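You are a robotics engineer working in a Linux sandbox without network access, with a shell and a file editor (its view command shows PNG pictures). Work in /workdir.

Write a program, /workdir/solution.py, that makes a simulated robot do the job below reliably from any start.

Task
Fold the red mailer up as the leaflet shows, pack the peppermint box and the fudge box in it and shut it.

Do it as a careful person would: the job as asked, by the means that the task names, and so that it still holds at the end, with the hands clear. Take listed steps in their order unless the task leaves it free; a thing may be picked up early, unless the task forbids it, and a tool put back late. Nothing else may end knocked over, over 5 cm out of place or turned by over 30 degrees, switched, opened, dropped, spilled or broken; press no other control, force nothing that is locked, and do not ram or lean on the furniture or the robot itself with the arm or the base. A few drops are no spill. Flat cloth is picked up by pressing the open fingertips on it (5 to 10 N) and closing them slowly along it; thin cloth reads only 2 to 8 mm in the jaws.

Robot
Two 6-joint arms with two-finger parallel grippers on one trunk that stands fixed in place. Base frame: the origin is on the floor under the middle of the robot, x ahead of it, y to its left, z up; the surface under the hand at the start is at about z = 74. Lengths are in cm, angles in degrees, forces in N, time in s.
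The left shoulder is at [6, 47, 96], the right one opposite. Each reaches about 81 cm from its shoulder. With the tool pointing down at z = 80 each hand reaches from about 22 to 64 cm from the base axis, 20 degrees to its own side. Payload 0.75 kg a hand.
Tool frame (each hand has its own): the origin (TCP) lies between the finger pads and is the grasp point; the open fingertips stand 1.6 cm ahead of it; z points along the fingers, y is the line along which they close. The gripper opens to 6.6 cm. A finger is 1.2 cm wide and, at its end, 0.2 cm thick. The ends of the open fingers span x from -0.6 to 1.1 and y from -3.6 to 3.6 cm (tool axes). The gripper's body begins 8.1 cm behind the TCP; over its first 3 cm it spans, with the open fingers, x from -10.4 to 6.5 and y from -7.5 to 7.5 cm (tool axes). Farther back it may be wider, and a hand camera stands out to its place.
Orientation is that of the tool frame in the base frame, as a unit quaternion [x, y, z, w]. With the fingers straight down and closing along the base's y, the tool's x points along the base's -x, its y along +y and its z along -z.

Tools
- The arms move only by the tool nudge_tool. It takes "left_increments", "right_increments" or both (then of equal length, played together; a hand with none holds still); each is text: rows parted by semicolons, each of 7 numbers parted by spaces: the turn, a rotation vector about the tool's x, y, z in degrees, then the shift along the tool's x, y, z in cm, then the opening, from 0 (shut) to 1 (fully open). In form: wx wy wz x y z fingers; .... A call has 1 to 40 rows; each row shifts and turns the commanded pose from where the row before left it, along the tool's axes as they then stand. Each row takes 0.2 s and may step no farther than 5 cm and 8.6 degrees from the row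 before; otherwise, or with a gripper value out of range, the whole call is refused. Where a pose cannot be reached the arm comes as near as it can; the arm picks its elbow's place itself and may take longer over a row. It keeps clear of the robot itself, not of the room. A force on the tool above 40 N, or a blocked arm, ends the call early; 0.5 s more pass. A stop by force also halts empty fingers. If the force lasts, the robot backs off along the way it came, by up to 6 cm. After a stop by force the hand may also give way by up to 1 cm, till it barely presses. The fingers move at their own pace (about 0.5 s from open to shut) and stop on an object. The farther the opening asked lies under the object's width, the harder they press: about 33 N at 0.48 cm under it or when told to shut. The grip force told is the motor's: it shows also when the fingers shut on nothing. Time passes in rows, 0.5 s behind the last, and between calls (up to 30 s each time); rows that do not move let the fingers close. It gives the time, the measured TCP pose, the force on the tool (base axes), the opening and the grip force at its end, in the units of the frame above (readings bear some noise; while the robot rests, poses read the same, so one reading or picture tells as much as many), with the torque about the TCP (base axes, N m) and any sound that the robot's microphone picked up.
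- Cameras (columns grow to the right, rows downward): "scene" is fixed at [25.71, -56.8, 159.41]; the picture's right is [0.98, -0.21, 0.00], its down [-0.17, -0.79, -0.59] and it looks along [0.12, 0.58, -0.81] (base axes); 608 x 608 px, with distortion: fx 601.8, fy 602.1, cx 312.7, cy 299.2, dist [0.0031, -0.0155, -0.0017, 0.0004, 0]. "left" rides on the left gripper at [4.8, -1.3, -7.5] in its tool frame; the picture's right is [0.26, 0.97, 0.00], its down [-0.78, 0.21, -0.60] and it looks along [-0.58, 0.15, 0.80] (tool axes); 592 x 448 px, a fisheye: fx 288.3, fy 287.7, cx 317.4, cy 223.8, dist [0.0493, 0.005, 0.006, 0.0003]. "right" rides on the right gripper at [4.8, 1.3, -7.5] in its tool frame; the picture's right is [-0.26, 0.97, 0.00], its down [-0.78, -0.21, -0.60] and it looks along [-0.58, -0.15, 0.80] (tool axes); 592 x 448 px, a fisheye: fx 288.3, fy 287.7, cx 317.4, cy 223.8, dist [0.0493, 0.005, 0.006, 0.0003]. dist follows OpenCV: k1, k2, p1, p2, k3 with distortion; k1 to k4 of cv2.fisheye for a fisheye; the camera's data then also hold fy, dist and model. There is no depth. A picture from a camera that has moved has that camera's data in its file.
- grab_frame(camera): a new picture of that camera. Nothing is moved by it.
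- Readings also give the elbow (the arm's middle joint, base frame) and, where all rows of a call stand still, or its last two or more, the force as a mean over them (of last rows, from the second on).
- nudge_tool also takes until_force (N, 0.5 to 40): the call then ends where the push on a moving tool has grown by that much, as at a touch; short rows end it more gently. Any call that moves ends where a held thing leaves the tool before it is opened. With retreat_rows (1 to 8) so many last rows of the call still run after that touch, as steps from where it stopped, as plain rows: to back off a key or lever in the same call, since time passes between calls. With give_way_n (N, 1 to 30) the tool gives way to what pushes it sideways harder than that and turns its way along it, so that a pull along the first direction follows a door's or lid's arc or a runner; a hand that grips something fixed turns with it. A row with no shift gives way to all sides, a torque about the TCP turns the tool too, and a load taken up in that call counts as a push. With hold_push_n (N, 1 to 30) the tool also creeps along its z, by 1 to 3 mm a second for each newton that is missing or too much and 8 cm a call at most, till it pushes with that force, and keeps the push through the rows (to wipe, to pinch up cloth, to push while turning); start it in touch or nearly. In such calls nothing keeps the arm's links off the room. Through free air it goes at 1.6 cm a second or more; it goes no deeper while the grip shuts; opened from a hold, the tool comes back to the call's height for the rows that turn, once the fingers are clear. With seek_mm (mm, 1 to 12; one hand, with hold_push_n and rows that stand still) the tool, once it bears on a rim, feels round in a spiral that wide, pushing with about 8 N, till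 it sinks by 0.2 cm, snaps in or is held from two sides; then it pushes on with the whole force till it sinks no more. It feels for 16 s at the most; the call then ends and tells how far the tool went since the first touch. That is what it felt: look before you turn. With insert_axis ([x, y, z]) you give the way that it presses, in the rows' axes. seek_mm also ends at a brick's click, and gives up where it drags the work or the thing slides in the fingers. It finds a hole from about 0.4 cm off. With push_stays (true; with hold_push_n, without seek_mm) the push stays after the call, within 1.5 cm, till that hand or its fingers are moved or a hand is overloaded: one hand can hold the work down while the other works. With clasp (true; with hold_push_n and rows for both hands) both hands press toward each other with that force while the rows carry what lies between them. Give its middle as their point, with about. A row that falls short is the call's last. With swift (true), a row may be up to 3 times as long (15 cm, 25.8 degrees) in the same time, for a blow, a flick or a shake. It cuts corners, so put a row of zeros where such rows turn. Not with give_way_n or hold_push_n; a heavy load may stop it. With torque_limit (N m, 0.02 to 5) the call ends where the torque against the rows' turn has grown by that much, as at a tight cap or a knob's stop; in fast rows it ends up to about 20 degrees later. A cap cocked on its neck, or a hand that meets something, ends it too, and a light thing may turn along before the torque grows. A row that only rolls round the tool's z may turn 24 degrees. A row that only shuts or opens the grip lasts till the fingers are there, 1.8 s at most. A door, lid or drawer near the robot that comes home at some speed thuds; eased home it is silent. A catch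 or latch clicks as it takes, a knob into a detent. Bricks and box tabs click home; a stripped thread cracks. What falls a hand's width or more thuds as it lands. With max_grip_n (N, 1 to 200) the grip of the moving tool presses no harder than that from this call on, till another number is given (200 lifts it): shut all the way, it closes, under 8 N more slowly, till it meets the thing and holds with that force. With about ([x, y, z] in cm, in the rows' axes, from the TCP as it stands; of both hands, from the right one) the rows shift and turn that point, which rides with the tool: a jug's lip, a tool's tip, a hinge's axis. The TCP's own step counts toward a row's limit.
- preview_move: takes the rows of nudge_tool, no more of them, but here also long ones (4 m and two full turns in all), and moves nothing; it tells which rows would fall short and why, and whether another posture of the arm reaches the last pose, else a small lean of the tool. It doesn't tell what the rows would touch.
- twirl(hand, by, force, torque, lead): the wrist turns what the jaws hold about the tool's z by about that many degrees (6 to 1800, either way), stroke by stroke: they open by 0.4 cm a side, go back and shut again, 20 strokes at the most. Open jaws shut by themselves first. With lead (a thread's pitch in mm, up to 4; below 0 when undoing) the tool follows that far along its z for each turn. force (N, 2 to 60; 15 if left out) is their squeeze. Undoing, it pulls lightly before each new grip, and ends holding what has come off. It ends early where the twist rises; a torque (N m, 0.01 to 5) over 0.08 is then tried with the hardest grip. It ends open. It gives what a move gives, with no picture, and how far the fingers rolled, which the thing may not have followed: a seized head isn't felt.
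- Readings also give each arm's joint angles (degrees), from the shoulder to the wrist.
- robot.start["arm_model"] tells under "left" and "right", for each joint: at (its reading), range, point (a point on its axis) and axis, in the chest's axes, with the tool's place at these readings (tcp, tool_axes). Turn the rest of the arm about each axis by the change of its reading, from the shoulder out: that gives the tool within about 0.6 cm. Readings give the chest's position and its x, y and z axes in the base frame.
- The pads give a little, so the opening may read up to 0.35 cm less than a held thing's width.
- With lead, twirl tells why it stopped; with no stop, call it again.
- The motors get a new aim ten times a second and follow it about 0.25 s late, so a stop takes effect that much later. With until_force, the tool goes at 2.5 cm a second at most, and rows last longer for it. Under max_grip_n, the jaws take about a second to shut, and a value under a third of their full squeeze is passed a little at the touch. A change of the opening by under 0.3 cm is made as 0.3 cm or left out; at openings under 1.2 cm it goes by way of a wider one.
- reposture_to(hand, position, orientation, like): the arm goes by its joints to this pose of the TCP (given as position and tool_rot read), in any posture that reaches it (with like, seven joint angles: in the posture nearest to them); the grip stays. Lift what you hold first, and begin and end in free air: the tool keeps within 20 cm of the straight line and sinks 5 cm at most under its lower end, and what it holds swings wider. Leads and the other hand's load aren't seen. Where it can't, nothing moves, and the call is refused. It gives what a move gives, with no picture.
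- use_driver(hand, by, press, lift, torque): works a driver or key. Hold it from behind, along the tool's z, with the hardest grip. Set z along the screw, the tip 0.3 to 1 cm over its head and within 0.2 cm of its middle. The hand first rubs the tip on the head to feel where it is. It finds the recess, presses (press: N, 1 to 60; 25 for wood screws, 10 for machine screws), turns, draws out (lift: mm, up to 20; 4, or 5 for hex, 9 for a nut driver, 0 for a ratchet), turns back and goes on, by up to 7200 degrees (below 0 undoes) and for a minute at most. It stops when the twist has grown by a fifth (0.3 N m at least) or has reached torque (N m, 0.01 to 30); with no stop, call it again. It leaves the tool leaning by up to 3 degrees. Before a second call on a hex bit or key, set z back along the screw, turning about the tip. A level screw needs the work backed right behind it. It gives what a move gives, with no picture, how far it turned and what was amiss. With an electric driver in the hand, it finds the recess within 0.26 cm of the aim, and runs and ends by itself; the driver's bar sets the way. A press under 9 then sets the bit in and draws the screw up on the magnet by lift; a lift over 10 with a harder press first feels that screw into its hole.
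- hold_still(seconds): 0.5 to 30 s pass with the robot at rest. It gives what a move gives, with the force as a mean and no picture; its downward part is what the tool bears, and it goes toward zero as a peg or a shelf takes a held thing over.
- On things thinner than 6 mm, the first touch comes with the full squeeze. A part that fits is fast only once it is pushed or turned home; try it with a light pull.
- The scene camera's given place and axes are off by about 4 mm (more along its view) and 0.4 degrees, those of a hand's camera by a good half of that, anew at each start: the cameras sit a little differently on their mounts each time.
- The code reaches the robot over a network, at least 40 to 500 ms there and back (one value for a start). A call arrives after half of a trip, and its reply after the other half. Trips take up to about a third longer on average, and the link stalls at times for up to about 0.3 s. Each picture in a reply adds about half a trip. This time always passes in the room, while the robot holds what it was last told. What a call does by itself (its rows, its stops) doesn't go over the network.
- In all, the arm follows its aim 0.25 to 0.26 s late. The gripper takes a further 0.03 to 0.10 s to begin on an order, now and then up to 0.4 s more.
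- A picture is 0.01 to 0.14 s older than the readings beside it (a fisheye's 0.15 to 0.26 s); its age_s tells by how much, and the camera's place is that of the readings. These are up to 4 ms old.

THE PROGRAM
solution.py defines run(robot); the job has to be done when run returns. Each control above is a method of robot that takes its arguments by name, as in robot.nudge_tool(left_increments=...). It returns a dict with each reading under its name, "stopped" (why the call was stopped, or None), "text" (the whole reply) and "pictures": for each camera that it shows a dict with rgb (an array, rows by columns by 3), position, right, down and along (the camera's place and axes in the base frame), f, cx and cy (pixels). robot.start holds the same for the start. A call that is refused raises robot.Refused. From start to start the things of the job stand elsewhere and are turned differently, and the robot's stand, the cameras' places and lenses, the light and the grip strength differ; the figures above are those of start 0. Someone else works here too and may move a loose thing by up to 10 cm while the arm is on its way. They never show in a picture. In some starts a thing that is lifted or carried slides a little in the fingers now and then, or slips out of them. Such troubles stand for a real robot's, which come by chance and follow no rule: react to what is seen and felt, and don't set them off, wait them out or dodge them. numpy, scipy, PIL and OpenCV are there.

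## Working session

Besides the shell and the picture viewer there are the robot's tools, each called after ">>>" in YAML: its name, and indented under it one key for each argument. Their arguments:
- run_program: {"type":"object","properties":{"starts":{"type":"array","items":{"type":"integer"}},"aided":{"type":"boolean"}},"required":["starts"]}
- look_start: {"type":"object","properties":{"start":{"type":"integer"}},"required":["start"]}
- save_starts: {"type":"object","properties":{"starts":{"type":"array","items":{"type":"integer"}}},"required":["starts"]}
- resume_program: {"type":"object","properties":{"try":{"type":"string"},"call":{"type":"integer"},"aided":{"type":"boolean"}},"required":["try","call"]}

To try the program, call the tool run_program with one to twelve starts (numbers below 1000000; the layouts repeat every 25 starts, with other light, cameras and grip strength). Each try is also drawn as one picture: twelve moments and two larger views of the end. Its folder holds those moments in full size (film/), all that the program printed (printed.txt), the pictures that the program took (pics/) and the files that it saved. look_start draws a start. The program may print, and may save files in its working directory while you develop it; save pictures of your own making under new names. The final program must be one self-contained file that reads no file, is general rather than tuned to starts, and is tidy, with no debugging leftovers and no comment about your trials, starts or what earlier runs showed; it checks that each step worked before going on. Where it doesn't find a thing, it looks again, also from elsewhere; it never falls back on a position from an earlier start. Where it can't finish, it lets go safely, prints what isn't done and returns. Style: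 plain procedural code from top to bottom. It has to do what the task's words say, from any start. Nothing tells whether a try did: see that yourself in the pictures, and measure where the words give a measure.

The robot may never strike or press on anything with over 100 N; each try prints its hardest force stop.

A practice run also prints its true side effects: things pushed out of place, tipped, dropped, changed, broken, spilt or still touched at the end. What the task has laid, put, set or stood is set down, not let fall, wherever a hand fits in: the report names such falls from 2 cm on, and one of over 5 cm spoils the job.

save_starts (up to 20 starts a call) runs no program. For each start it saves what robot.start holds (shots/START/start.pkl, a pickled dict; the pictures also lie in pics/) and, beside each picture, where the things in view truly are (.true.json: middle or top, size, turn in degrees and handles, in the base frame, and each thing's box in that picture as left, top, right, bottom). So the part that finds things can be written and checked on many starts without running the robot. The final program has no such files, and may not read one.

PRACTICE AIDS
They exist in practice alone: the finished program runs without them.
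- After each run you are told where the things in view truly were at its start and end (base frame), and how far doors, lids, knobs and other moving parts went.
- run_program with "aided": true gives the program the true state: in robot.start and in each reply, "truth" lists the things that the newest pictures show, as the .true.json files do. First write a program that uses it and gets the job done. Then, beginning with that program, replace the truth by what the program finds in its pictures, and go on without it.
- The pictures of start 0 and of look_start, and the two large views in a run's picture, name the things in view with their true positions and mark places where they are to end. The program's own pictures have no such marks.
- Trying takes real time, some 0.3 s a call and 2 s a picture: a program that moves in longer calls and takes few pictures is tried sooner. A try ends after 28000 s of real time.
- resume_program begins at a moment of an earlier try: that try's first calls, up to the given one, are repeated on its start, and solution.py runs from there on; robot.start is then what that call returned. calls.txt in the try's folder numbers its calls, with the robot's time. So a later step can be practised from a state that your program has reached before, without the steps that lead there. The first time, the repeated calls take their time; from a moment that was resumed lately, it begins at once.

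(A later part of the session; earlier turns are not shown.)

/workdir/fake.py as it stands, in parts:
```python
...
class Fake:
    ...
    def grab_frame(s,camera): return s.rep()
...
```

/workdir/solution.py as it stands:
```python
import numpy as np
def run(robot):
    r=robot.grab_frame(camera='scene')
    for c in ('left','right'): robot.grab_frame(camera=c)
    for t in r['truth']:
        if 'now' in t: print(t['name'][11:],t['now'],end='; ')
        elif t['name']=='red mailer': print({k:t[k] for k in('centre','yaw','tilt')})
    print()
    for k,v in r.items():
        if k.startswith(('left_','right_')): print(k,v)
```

View /tmp/w.png

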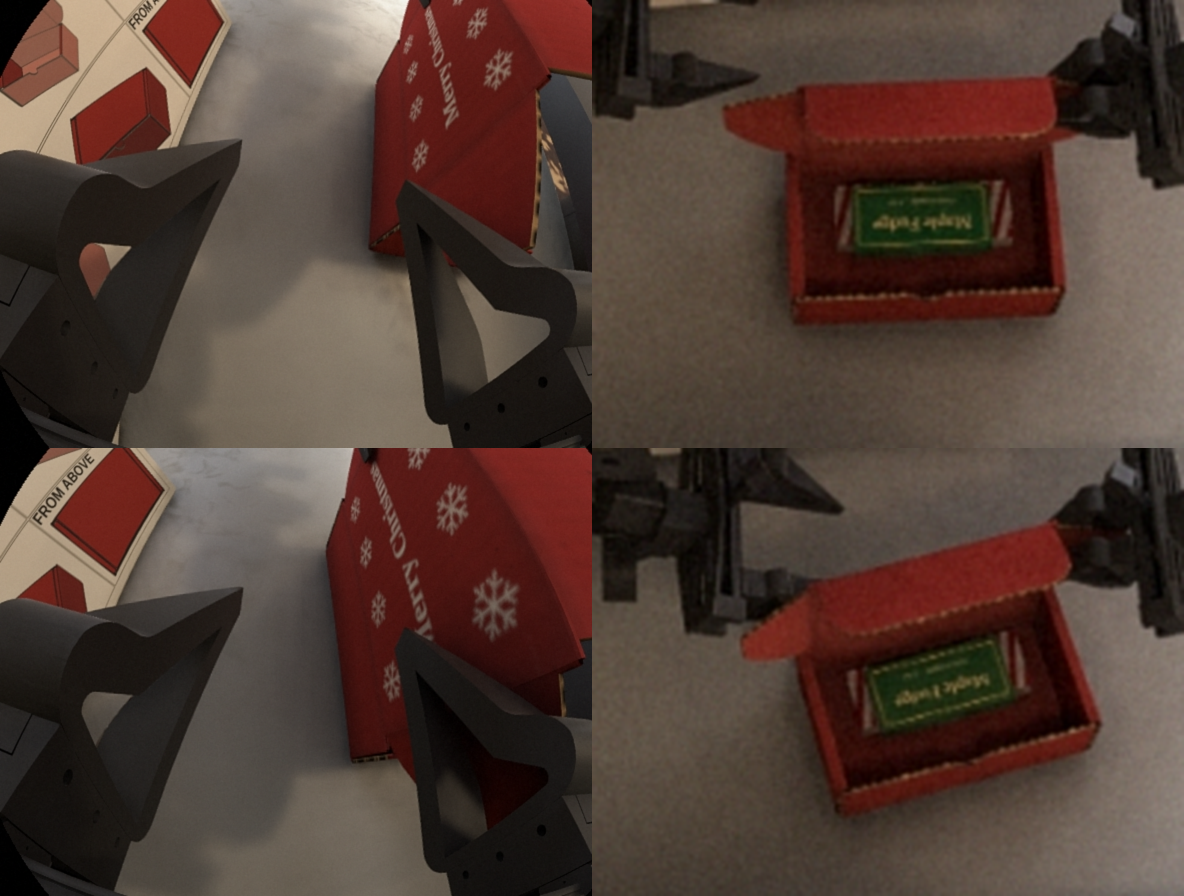

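```bash
cd /workdir; cat > probe.py <<'E'
import numpy as np
def run(robot):
    r=robot.grab_frame(camera='scene')
    for t in r['truth']:
        if 'now' in t: print(t['name'][11:],t['now'],end='; ')
        elif t['name'] in('red mailer','peppermint box','fudge box'): print(t['name'],{k:t[k] for k in('centre','yaw','tilt')},end='; ')
    for c in ('left','right'): robot.grab_frame(camera=c)
    print({k:v for k,v in r.items() if k.startswith(('left_','right_'))})
E
cp probe.py solution.py
```

```text
(no output)
```

>>> resume_program:
  try: "082_start117"
  call: 388
  aided: true

```text
start 117: the program ran to its end; ended at 929 s after 3 calls; force stops 0; side effects: none; picture: runs/086_start117/film.png
truly, at the start (base frame, cm): red mailer middle [32.5, -5.6, 74.1], turned -109.0 degrees; peppermint box middle [37.2, 38.2, 74.8], turned 143.0 degrees; red mailer inside top [32.9, -5.8, 74.3], turned -109.0 degrees; fudge box middle [34.5, -39.0, 74.9], turned 150.0 degrees; red mailer right lid wing middle [45.3, -21.9, 74.1], turned to 0.0 degrees (shut 90.0, open 0.0); red mailer right back ear middle [36.6, -19.8, 74.1], turned to 0.0 degrees (shut 90.0, open 0.0); red mailer left wall top middle [38.0, 9.9, 74.1], turned to 0.0 degrees (shut 90.0, open 0.0); red mailer left outer wall middle [36.8, 6.6, 74.1], turned to -0.0 degrees (shut 90.0, open 0.0); red mailer left inner wall middle [39.1, 13.1, 74.1], turned to 0.0 degrees (shut 90.0, open 0.0); red mailer left front ear middle [28.3, 8.6, 74.1], turned to -0.0 degrees (shut 90.0, open 0.0); red mailer left back ear middle [44.7, 2.8, 74.1], turned to 0.0 degrees (shut 90.0, open 0.0); red mailer lid middle [48.9, -11.5, 74.1], turned to -0.0 degrees (shut 90.0, open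 0.0); red mailer tuck flap middle [56.7, -14.2, 74.1], turned to -0.0 degrees (shut 90.0, open 0.0); red mailer right inner wall middle [25.8, -24.4, 74.1], turned to 0.0 degrees (shut 90.0, open 0.0); red mailer right wall top middle [27.0, -21.2, 74.1], turned to 0.0 degrees (shut 90.0, open 0.0); red mailer right outer wall middle [28.1, -17.9, 74.1], turned to -0.0 degrees (shut 90.0, open 0.0)
truly, at the end (base frame, cm): red mailer middle [39.5, -0.8, 74.1], turned -94.0 degrees; peppermint box middle [42.0, -1.1, 75.1], turned 85.0 degrees; red mailer inside top [39.9, -0.9, 74.3], turned -94.0 degrees; fudge box middle [41.1, -1.2, 76.9], turned 87.0 degrees; red mailer left lid wing middle [46.0, 9.8, 86.0], turned to 0.4 degrees (shut 90.0, open 0.0); red mailer right wall top middle [38.9, -10.4, 80.5], turned to 89.7 degrees (shut 90.0, open 0.0); red mailer right lid wing middle [44.6, -12.2, 86.0], turned to 0.1 degrees (shut 90.0, open 0.0); red mailer right outer wall middle [38.9, -10.7, 77.3], turned to 89.6 degrees (shut 90.0, open 0.0); red mailer right inner wall middle [38.9, -10.0, 77.4], turned to 89.7 degrees (shut 90.0, open 0.0); red mailer left wall top middle [40.1, 8.7, 80.4], turned to 91.4 degrees (shut 90.0, open 0.0); red mailer tuck flap middle [42.9, -1.1, 92.6], turned to 66.4 degrees (shut 90.0, open 0.0); red mailer left outer wall middle [40.1, 9.0, 77.3], turned to 89.6 degrees (shut 90.0, open 0.0); red mailer left inner wall middle [40.1, 8.3, 77.3], turned to 87.9 degrees (shut 90.0, open 0.0); red mailer left front ear middle [37.0, 8.8, 77.2], turned to 89.5 degrees (shut 90.0, open 0.0); red mailer left back ear middle [43.3, 8.4, 77.2], turned to 89.5 degrees (shut 90.0, open 0.0); red mailer lid middle [45.3, -1.2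, 85.9], turned to -0.8 degrees (shut 90.0, open 0.0)
truly, parts that move: red mailer right lid wing turns from 90 (shut) to 0 (open) degrees: 0 at the start, 0 to 0.2 on the way, 0.1 at the end; red mailer right back ear turns from 90 (shut) to 0 (open) degrees: 0 at the start, -0.1 to 172 on the way, 89.5 at the end; red mailer left wall top turns from 90 (shut) to 0 (open) degrees: 0 at the start, 0 to 98.9 on the way, 91.4 at the end; red mailer left outer wall turns from 90 (shut) to 0 (open) degrees: -0 at the start, -0 to 90.6 on the way, 89.6 at the end; red mailer left inner wall turns from 90 (shut) to 0 (open) degrees: 0 at the start, 0 to 108.7 on the way, 87.9 at the end; red mailer left front ear turns from 90 (shut) to 0 (open) degrees: -0 at the start, -25 to 172 on the way, 89.5 at the end; red mailer left back ear turns from 90 (shut) to 0 (open) degrees: 0 at the start, 0 to 172 on the way, 89.5 at the end; red mailer lid turns from 90 (shut) to 0 (open) degrees: -0 at the start, -3 to 6.2 on the way, -0.8 at the end
red mailer {'centre': [39.5, -0.8, 74.1], 'yaw': -94.0, 'tilt': 0}; peppermint box {'centre': [42.0, -1.1, 75.1], 'yaw': 85.0, 'tilt': 0}; fudge box {'centre': [41.1, -1.2, 76.9], 'yaw': 87.0, 'tilt': 0}; left lid wing 0.4; right wall top 89.7; right lid wing 0.1; right front ear 89.5; right outer wall 89.6; right inner wall 89.7; left wall top 91.4; right back ear 89.5; tuck flap 66.4; left outer wall 89.6; left inner wall 87.9; left front ear 89.5; {}
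```

>>> resume_program:
  try: "082_start117"
  call: 444
  aided: true

```text
start 117: the program ran to its end; ended at 1056 s after 3 calls; force stops 0; side effects: none; picture: runs/087_start117/film.png
truly, at the start (base frame, cm): red mailer middle [32.5, -5.6, 74.1], turned -109.0 degrees; peppermint box middle [37.2, 38.2, 74.8], turned 143.0 degrees; red mailer inside top [32.9, -5.8, 74.3], turned -109.0 degrees; fudge box middle [34.5, -39.0, 74.9], turned 150.0 degrees; red mailer right lid wing middle [45.3, -21.9, 74.1], turned to 0.0 degrees (shut 90.0, open 0.0); red mailer right back ear middle [36.6, -19.8, 74.1], turned to 0.0 degrees (shut 90.0, open 0.0); red mailer left wall top middle [38.0, 9.9, 74.1], turned to 0.0 degrees (shut 90.0, open 0.0); red mailer left outer wall middle [36.8, 6.6, 74.1], turned to -0.0 degrees (shut 90.0, open 0.0); red mailer left inner wall middle [39.1, 13.1, 74.1], turned to 0.0 degrees (shut 90.0, open 0.0); red mailer left front ear middle [28.3, 8.6, 74.1], turned to -0.0 degrees (shut 90.0, open 0.0); red mailer left back ear middle [44.7, 2.8, 74.1], turned to 0.0 degrees (shut 90.0, open 0.0); red mailer lid middle [48.9, -11.5, 74.1], turned to -0.0 degrees (shut 90.0, open 0.0); red mailer tuck flap middle [56.7, -14.2, 74.1], turned to -0.0 degrees (shut 90.0, open 0.0); red mailer right inner wall middle [25.8, -24.4, 74.1], turned to 0.0 degrees (shut 90.0, open 0.0); red mailer right wall top middle [27.0, -21.2, 74.1], turned to 0.0 degrees (shut 90.0, open 0.0); red mailer right outer wall middle [28.1, -17.9, 74.1], turned to -0.0 degrees (shut 90.0, open 0.0)
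truly, at the end (base frame, cm): red mailer middle [37.9, -0.4, 74.1], turned -90.0 degrees; peppermint box middle [39.6, 0.0, 75.1], turned 80.0 degrees; red mailer inside top [38.3, -0.4, 74.3], turned -90.0 degrees; fudge box middle [38.8, 0.0, 76.9], turned 80.0 degrees; red mailer right wall top middle [37.9, -9.9, 80.5], turned to 89.2 degrees (shut 90.0, open 0.0); red mailer left wall top middle [37.9, 9.1, 80.5], turned to 90.2 degrees (shut 90.0, open 0.0); red mailer left outer wall middle [37.9, 9.5, 77.3], turned to 89.6 degrees (shut 90.0, open 0.0); red mailer right outer wall middle [37.9, -10.3, 77.3], turned to 89.6 degrees (shut 90.0, open 0.0); red mailer right lid wing middle [41.5, -8.7, 86.0], turned to 100.0 degrees (shut 90.0, open 0.0); red mailer left front ear middle [34.8, 9.1, 77.2], turned to 89.5 degrees (shut 90.0, open 0.0); red mailer left inner wall middle [37.9, 8.7, 77.3], turned to 89.1 degrees (shut 90.0, open 0.0); red mailer right inner wall middle [37.9, -9.5, 77.4], turned to 90.1 degrees (shut 90.0, open 0.0); red mailer left lid wing middle [41.5, 7.8, 86.0], turned to 103.3 degrees (shut 90.0, open 0.0); red mailer right back ear middle [41.1, -9.9, 77.2], turned to 89.5 degrees (shut 90.0, open 0.0); red mailer right front ear middle [34.8, -9.9, 77.2], turned to 89.5 degrees (shut 90.0, open 0.0); red mailer left back ear middle [41.1, 9.1, 77.2], turned to 89.5 degrees (shut 90.0, open 0.0)
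truly, parts that move: red mailer right lid wing turns from 90 (shut) to 0 (open) degrees: 0 at the start, 0 to 172 on the way, 100 at the end; red mailer right back ear turns from 90 (shut) to 0 (open) degrees: 0 at the start, 0 to 89.5 on the way, 89.5 at the end; red mailer left wall top turns from 90 (shut) to 0 (open) degrees: 0 at the start, 0 to 91.4 on the way, 90.2 at the end; red mailer left outer wall turns from 90 (shut) to 0 (open) degrees: -0 at the start, -0 to 89.7 on the way, 89.6 at the end; red mailer left inner wall turns from 90 (shut) to 0 (open) degrees: 0 at the start, 0 to 89.1 on the way, 89.1 at the end; red mailer left front ear turns from 90 (shut) to 0 (open) degrees: -0 at the start, -0 to 89.5 on the way, 89.5 at the end; red mailer left back ear turns from 90 (shut) to 0 (open) degrees: 0 at the start, 0 to 89.5 on the way, 89.5 at the end; red mailer lid turns from 90 (shut) to 0 (open) degrees: -0 at the start, -1.4 to 4.9 on the way, -1.2 at the end
red mailer {'centre': [37.9, -0.4, 74.1], 'yaw': -90.0, 'tilt': 0}; peppermint box {'centre': [39.6, 0.0, 75.1], 'yaw': 80.0, 'tilt': 0}; fudge box {'centre': [38.8, 0.0, 76.9], 'yaw': 80.0, 'tilt': 0}; right wall top 89.2; left wall top 90.2; left outer wall 89.6; right outer wall 89.6; right lid wing 100.0; left front ear 89.5; left inner wall 89.1; right inner wall 90.1; left lid wing 103.3; right back ear 89.5; left back ear 89.5; lid -1.2; {}
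```

```bash
cd /workdir && ls && wc -l src/*.py && cp final_082.py solution.py
```

```text
exp.py
exp2.py
exp_062.py
exp_f.py
exp_main.py
exp_s1.py
exp_s2.py
fake.py
final.py
final_067.py
final_075.py
final_082.py
fits.pkl
kin.py
lg.sh
mk.sh
off.py
old
pics
poses.pkl
probe.py
rect.py
runs
shots
sm.sh
solution.py
src
src_062
src_070
src_072
src_076
src_081
st.py
start0
strip.py
sweep.py
t.png
t.py
t1.py
t2.py
t_b.py
t_c.py
t_fit.py
t_lay.py
t_p.py
t_p2.py
t_r.py
t_shut.py
t_v.py
vis.py
   97 src/a_kin.py
  198 src/b_move.py
  315 src/c_see.py
   79 src/d_survey.py
   98 src/dev.py
  129 src/e_hold.py
  257 src/e_sweets.py
  435 src/f_fold.py
  175 src/g_shut.py
   40 src/h_run.py
 1823 total
```

```bash
cd /workdir && cat src/g_shut.py src/h_run.py src/dev.py
```

```text
# ---------------------------------------------------------------- the flap and the wings
# The flap is left short of square, so that its spring holds it against the front wall and keeps the lid down.
FLAP_BENT = 68


def push_front_wall(hand):
    """Pushes the front wall upright, so that it will bear on the flap."""
    s = SIDE[hand]
    before = stance((-8, s * 3.5, 4.5), leaning(hand, 25, 0, 90), 0.75, -s)
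    move(hand, shifted(before, [-0.5, s * 4, 8]), before)
    settle(hand, tries=1)
    move(hand, shifted(before, [2.1, 0, 0]), step=0.3)
    state('front pushed')
    move(hand, before, shifted(before, [0, s * 4, 8]))
    S['fold']['front'] = 90


def flap_grip(hand, angle):
    """The stance that pinches the tuck flap from the side."""
    s = SIDE[hand]
    R = tool((-np.sin(25 * RAD), -s * np.cos(25 * RAD), 0), (0, 0, s))
    return riding('flap', stance((26, s * 6.4, CARD / 2), R), flap=angle, lid=0)


def overfold_flap(hand):
    start = S['fold']['flap']
    if not pinch(hand, flap_grip(hand, start), 1):
        return False
    move(hand, *[flap_grip(hand, angle) for angle in np.linspace(start, 125, 22)[1:]], step=0.5)
    state('turned')
    wait(15)
    held = pinches(hand, 1)
    move(hand, *[flap_grip(hand, angle) for angle in np.linspace(125, FLAP_BENT, 9)[1:]], step=0.5)
    return held


def fold_flap(hand):
    """While the other hand holds the mailer: squares the front wall, and bends the flap till it stays bent."""
    take_wall(other(hand))
    push_front_wall(hand)
    move(hand, stance((-2, SIDE[hand] * 20, 20), leaning(hand, 40), 1))
    for attempt in range(4):
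        move(hand, drawn_back(flap_grip(hand, S['fold']['flap']), 9, 1))
        check(hand, ('lid', 'flap'), angles_of('flap', 0, 20, 35, 50, FLAP_BENT))
        if S['fold']['lid'] + S['fold']['flap'] > FLAP_BENT - 11:
            return
        if tried(overfold_flap, hand):
            S['fold']['flap'] = FLAP_BENT
        back_off(hand, 8, 0.6)
    raise Trouble('the flap does not fold')


def on_lid(hand, v):
    return on_panel('lid', (17.4, SIDE[hand] * v, CARD / 2))


def round_wing(hand, *points):
    """Stances with one fingertip at some points before the upright lid and the other finger behind it."""
    s = SIDE[hand]
    return [stance(on_lid(hand, v) + [u, 0, 0], leaning(hand, 58, 0, 90), 0.9, s) for u, v in points]


def hold_lid(hand):
    grip = stance(on_lid(hand, 6.8), leaning(hand, 58, 0, 90))
    for attempt in range(3):
        move(hand, shifted(drawn_back(grip, 13, 1), [-3, 0, 0]), drawn_back(grip, 11, 0.8))
        if tried(pinch, hand, grip, 1):
            return
        note('RETRY lid')
        back_off(hand, 11)
        locate([hand], BESIDE, ('lid', 'flap'))
    raise Trouble('the lid cannot be taken')


def clamp_wing(hand):
    s = SIDE[hand]
    path = round_wing(hand, (2.9, 12.8), (0.2, 12.8), (-2.5, 12.2), (-4, 10), (-4.1, 7.5), (-3.2, 5.6))
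    for attempt in range(3):
        move(hand, shifted(path[2], [0, s * 9, 4]), shifted(path[0], [0, s * 6, 3]))
        settle(hand)
        if tried(sweep_and_clamp, hand, path, on_lid(hand, 5.2) - [0.25, 0, 0]):
            return
        note('RETRY wing')
        back_off(hand, 10)
    raise Trouble('the %s wing does not fold' % hand)


def leave_wing(hand):
    move(hand, *round_wing(hand, (-2, 6), (-3, 7.3), (-3.3, 9), (-3.3, 10.5)), step=0.6)
    move(hand, shifted(aimed(hand), [0, SIDE[hand] * 8, 4]))
    S['fold'][hand + ' wing'] = 100


def fold_wings(hand):
    """Each wing is folded while the other hand steadies the lid."""
    helper = other(hand)
    back_off(helper, 8)
    move(helper, shifted(aimed(helper), [0, SIDE[helper] * 8, 2]))
    hold_lid(helper)
    clamp_wing(hand)
    back_off(helper, 10, 0.9)
    clamp_wing(helper)
    leave_wing(hand)
    leave_wing(helper)


# ---------------------------------------------------------------- shutting
SHUTTING_PLACE = A([37.6, 0, 0])
HIGH_BESIDE = -4, 18, 22, 30


def ridge_grip(hand, lid, flap=112, gap=3.5, press=0):
    """The stance with the front fingertip on the flap and the rear one behind the lid, either side of their crease."""
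    R = ry(-max(lid - 25, -15) * RAD) @ leaning(hand, 25, 0, -90)
    point = on_panel('flap', (26.2, SIDE[hand] * 1.5, -0.1), lid=lid, flap=flap)
    return stance(point, R, gap / (2 * JAW), -SIDE[hand], -press * UP)


def tuck_in(hand):
    """Squeezes lid and flap together at their crease, swings the flap in behind the front wall and lets it go."""
    s, lid = SIDE[hand], max(S['fold']['lid'], 0)
    first = ridge_grip(hand, lid, S['fold']['flap'], 5.6)
    move(hand, viewing(hand, *HIGH_BESIDE), shifted(first, [-3, s * 3, 6]), shifted(first, 3 * UP))
    move(hand, first, ridge_grip(hand, lid + 2, 95, 5), ridge_grip(hand, lid + 6, 105, 4.4, 2), step=0.5)
    move(hand, ridge_grip(hand, lid + 10, 110, 3.9, 3), step=0.3)
    swing = [shifted(ridge_grip(hand, angle), 0, -4 * UP, 0) for angle in np.linspace(lid + 10, 69, 17)]
    move(hand, swing[0], squeeze=10)
    state('squeezed')
    if not (1.8 < width(hand) < 4.2 and move(hand, *swing[1:], step=0.4)):
        return False
    state('swung')
    point, R = where(hand)[:2]
    rear = point + s * width(hand) / 2 * R[:, 1]
    S['arm'][hand]['opening'] = width(hand) / (2 * JAW)

    def rear_finger(z, lean, opening, push):
        return stance([*rear[:2], z], ry(-lean * RAD) @ leaning(hand, 25, 0, -90), opening, s, -push * UP)
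    move(hand, *[rear_finger(rear[2], *key, 2) for key in ((34, 0.58), (22, 0.7), (10, 0.8))], step=0.3, squeeze=200)
    state('opened')
    move(hand, rear_finger(6.7, 10, 0.8, 2), rear_finger(6.5, 10, 0.8, 8), step=0.2)
    state('pressed')
    wait(30)
    lift_off(hand, by=8)


def press_lid(hand):
    """Presses a nearly shut lid home."""
    st = stance((-3.5, 0, 6.6), leaning(hand, 20))
    move(hand, shifted(st, 7 * UP))
    move(hand, shifted(st, 2.5 * UP))
    move(hand, st, step=0.25)
    move(hand, pressing(hand, 10), step=0.05)
    wait(30)
    lift_off(hand, by=8)


def shut(hand):
    """Tucks the flap in and presses the lid down, until the lid is seen to stay shut."""
    S['fold'].update(front=90, back=90)
    ajar = [{'lid': lid, 'flap': FLAP_BENT if lid < 60 else 90} for lid in (*range(0, 60, 6), *range(63, 91, 3))]
    for attempt in range(6):
        locate(HANDS, BESIDE, ('lid',), ajar)
        state('lid seen %.0f' % S['fold']['lid'])
        if S['fold']['lid'] > 87:
            return
        if S['fold']['lid'] < 25 and not is_at(SHUTTING_PLACE, 1):
            stand_by(other(hand))
            fetch(hand, BESIDE, SHUTTING_PLACE, 1)
            locate(HANDS, BESIDE, ('lid',), ajar)
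        if not tried(tuck_in if S['fold']['lid'] < 58 else press_lid, hand):
            withdraw(hand)
        move(hand, viewing(hand, *HIGH_BESIDE))
    raise Trouble('the lid does not stay shut')


# ---------------------------------------------------------------- the job
STEPS = (('finding the mailer', survey),
         ('making room', clear_room),
         ('laying the blank out', lay_out),
         ('folding the left back ear', fold_back_ear, 'left'),
         ('folding the right back ear', fold_back_ear, 'right'),
         ('raising the front wall', fold_front_wall),
         ('raising the back wall', stand_back_wall, 'left'),
         ('locking the right side wall', fold_side, 'right', keep_back_wall),
         ('folding the left front ear', hand_over, 'right'),
         ('locking the left side wall', fold_side, 'left', keep_side_wall),
         ('setting the mailer out', set_out_for_packing, 'right'),
         ('packing the peppermint box', pack, 'peppermint box', CARD),
         ('packing the fudge box', pack, 'fudge box', CARD + SWEETS['peppermint box'][0][2]),
         ('folding the flap', fold_flap, 'left'),
         ('folding the wings', fold_wings, 'left'),
         ('shutting the lid', shut, 'left'))


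def let_go():
    """Sets down a box that is still held, lets go of the mailer and takes the hands clear."""
    for hand in HANDS:
        for name in SWEETS:
            if aimed(hand)[2] == 0 and holds(hand, name):
                tried(take_back, hand, name)
    withdraw(*HANDS)
    tried(stand_by, *HANDS)


def run(robot):
    set_up(robot)
    for number, (_, step, *args) in enumerate(STEPS):
        try:
            step(*args)
        except (Trouble, robot.Refused) as trouble:
            let_go()
            print('Stopped: %s. Not done: %s.' % (trouble, ', '.join(left[0] for left in STEPS[number:])))
            return
    tried(stand_by, *HANDS)
    print('The mailer is folded, packed and shut.')
import os, pickle, glob, time
SH={'red mailer front wall':'F','red mailer back wall':'B','red mailer lid':'L','red mailer tuck flap':'T'}
for s_,a_ in(('left','l'),('right','r')):
    for n_,b_ in (('front ear','fe'),('back ear','be'),('outer wall','o'),('wall top','t'),('inner wall','i'),('lid wing','w')): SH[f'red mailer {s_} {n_}']=a_+b_
np.set_printoptions(precision=2,suppress=True,linewidth=200)
def note(*a):
    with open('log.txt','a') as f: print(*a,file=f)
def note_heard(reply):
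    if reply.get('heard'): note('HEARD',S['robot'].n,reply['heard'])
def state(tag,hands=HANDS,grab=True):
    s=''
    if grab: heed(S['robot'].grab_frame(camera='scene'))
    for t in sorted(S['reading'].get('truth',[]),key=lambda t:SH.get(t['name'],'')):
        if t['name']=='red mailer':
            p=S['axes'].T@(A(t['centre'])-S['origin']); s=f"M({p[0]:.1f},{p[1]:.1f},{p[2]:.1f},y{t['yaw']+90-mailer_place()[2]/RAD:.0f},t{t['tilt']:.0f}) "+s
        elif t['name'].endswith(' box') and S.get('boxes',1):
            p=S['axes'].T@(A(t['centre'])-S['origin'])
            if S.get('boxes',1)==1: s+=f"{t['name'][0]}({t['centre'][0]},{t['centre'][1]},{p[2]:.1f},y{t['yaw']:.0f},t{t['tilt']:.0f}) "
            else: s+=f"{t['name'][0]}({p[0]:.1f},{p[1]:.1f},{p[2]:.1f},y{t['yaw']-mailer_place()[2]/RAD:.0f},t{t['tilt']:.0f}) "
        elif t['name'] in SH and abs(t['now'])>0.9 and not (S.get('quiet') and SH[t['name']][-1] in 'eoti'): s+=f"{SH[t['name']]}={t['now']:.0f} "
    for h in hands:
        p=where(h)[0]; e=p-aimed(h)[0]; f=S['axes'].T@A(S['reading'][h+'_wrist_force'])
        s+=f"|{h[0]} {p[0]:.1f},{p[1]:.1f},{p[2]:.1f} e{e[0]:.1f},{e[1]:.1f},{e[2]:.1f} f{np.linalg.norm(f):.0f} "
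        if S['arm'][h]['opening']<0.05 and S['reading'][h+'_width']>0.05 or abs(S['arm'][h]['opening']*6.6-S['reading'][h+'_width'])>.2: s+=f"w{S['reading'][h+'_width']:.2f} "
    note(tag,s)
class Counter:
    def __init__(self,robot,n): self.r=robot; self.n=n; self.start=robot.start; self.Refused=robot.Refused
    def __getattr__(self,k):
        def f(**kw):
            self.n+=1; return getattr(self.r,k)(**kw)
        return f
NAMES='survey sweets layout ear1 ear2 front back side1 ear4 side2 setout pack1 pack2 flap wings shut'.split()
def run(robot):
    first=0
    if robot.start['clock']>0:
        t0=robot.start['clock']; me=os.getcwd().split('_')[-1]; best=None
        for f in sorted(glob.glob('/workdir/runs/*_%s/ck_*.pkl'%me))[::-1]:
            dt=abs(float(f.split('ck_')[1][:-4])-t0)
            if dt>4: continue
            c=pickle.load(open(f,'rb')); dp=sum(np.linalg.norm(A(c['S']['reading'][h+'_position'])-robot.start[h+'_position']) for h in HANDS)
            if dp<2 and (best is None or dp+0.2*dt<best[0]-1e-6): best=(dp+0.2*dt,f,c)
        if best is None: raise SystemExit('no checkpoint')
        d=best[2]; note('from',best[1][14:],'%.2f'%best[0]); d['S']['reading'].update({k:v for k,v in robot.start.items() if k!='pictures'})
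        S.update(d['S']); S['robot']=Counter(robot,d['n']); S['bad']=0; first=NAMES.index(d['name'])+1
    else: set_up(Counter(robot,0))
    for name,(_,step,*args) in list(zip(NAMES,STEPS))[first:]:
        S['boxes']={'sweets':1,'pack1':2,'pack2':2,'shut':2}.get(name,0); S['quiet']=NAMES.index(name)>10
        try: step(*args)
        except Trouble as e:
            note('TROUBLE',name,e); state('at trouble'); let_go(); return
        look('scene'); wait(0.5); S['reading'].pop('pictures',None)
        pickle.dump(dict(S={k:v for k,v in S.items() if k!='robot'},n=S['robot'].n,name=name),open('ck_%.1f.pkl'%S['reading']['clock'],'wb'))
        state('== %s done, call %d, t=%.0f'%(name,S['robot'].n,S['reading']['clock']),grab=False)
        bad=judge(name)
        if bad:
            note('BAD',name,bad); S['bad']=S.get('bad',0)+1
            if S['bad']>=3: return
        if name==STOP: return
    stand_by(*HANDS)
STOP=None
WANT={'ear1':dict(lbe=(84,110)),'ear2':dict(rbe=(84,110)),'front':dict(F=(82,96)),'back':dict(B=(85,90.5),rfe=(84,112)),
 'side1':dict(rt=(76,99),ri=(80,104)),'ear4':dict(lfe=(84,112),lbe=(84,112)),'side2':dict(lt=(76,99),li=(80,104)),
 'flap':dict(T=(58,80),F=(87,92)),'wings':dict(lw=(90,106),rw=(90,106)),'shut':dict(L=(86,94),T=(84,96))}
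def judge(name):
    T={SH.get(t['name'],t['name']):t.get('now',t) for t in S['reading'].get('truth',[])}; out=''
    for k,(a,b) in WANT.get(name,{}).items():
        if k in T and not a<=T[k]<=b: out+=f'{k}={T[k]:.0f} '
    if 'red mailer' in T and name not in('sweets','setout'):
        t=T['red mailer']; p=S['axes'].T@(A(t['centre'])-S['origin']); y=t['yaw']+90-mailer_place()[2]/RAD
        if np.hypot(*p[:2])>1.8 or abs(y)>6 or t['tilt']>6: out+='M(%.1f,%.1f,y%.0f,t%.0f) '%(*p[:2],y,t['tilt'])
    return out

MY={'front':'F','back':'B','lid':'L','flap':'T'}
for s_,a_ in(('left','l'),('right','r')):
    for n_,b_ in (('front ear','fe'),('back ear','be'),('outer','o'),('top','t'),('inner','i'),('wing','w')): MY[f'{s_} {n_}']=a_+b_
def belief(tag):
    tf=true_fold(); m=[t for t in S['reading'].get('truth',[]) if t['name']=='red mailer']
    e=''
    if m: p=S['axes'].T@(A(m[0]['centre'])-S['origin']); e='M(%.1f,%.1f,y%.0f)'%(*p[:2],m[0]['yaw']+90-mailer_place()[2]/RAD)
    note(tag,np.round(mailer_place()/[1,1,RAD],1),e,' '.join(f'{MY[k]}={v:.0f}/{tf.get(k,np.nan):.0f}' for k,v in S['fold'].items() if k in MY and (k in('front','back','lid','flap') and abs(v)>0.9 or abs(v-tf.get(k,v))>12)))
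def true_fold():
    inv={v:k for k,v in MY.items()}
    return {inv[SH[t['name']]]:t['now'] for t in S['reading'].get('truth',[]) if t['name'] in SH}
def overlay(view,name=None):
    im=np.ascontiguousarray(view['rgb'][...,::-1]); p,R=camera_at_mailer(view)
    for q in pixels(view,(rim_points(S['fold'])[0]-p)@R):
        if np.all(np.abs(q)<2000): cv2.circle(im,(int(round(q[0])),int(round(q[1]))),0,(0,255,255),-1)
    for q in (view['edges'][1] if 'edges' in view else []): cv2.circle(im,(int(round(q[0])),int(round(q[1]))),1,(255,80,0),-1)
    if name: cv2.imwrite(name,im)
    return im
def keep(tag,views):
    pickle.dump(dict(S={k:v for k,v in S.items() if k!='robot'},views=[{k:v for k,v in w.items() if k not in('red','light','votes')} for w in views]),open('v_%s_%.0f.pkl'%(tag.replace(' ','_'),S['reading']['clock']),'wb'))
STD=set(['heard','clock','stopped','text','pictures','truth','chest position','chest axes'])
def note_call(reply,rows):
    odd={k:v for k,v in reply.items() if k not in STD and not any(k.startswith(h+'_') or k.startswith(h+' joints allow') for h in HANDS)}
    with open('calls_log.txt','a') as f:
        print(S['robot'].n,'%.0f'%reply['clock'],{h[0]:len(r) for h,r in rows.items()},*[np.round((joints_for(h,*S['arm'][h]['sent'])-read_joints(h))/RAD,1) for h in HANDS],odd or '',file=f)
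    if odd: note('ODD',S['robot'].n,odd)
```

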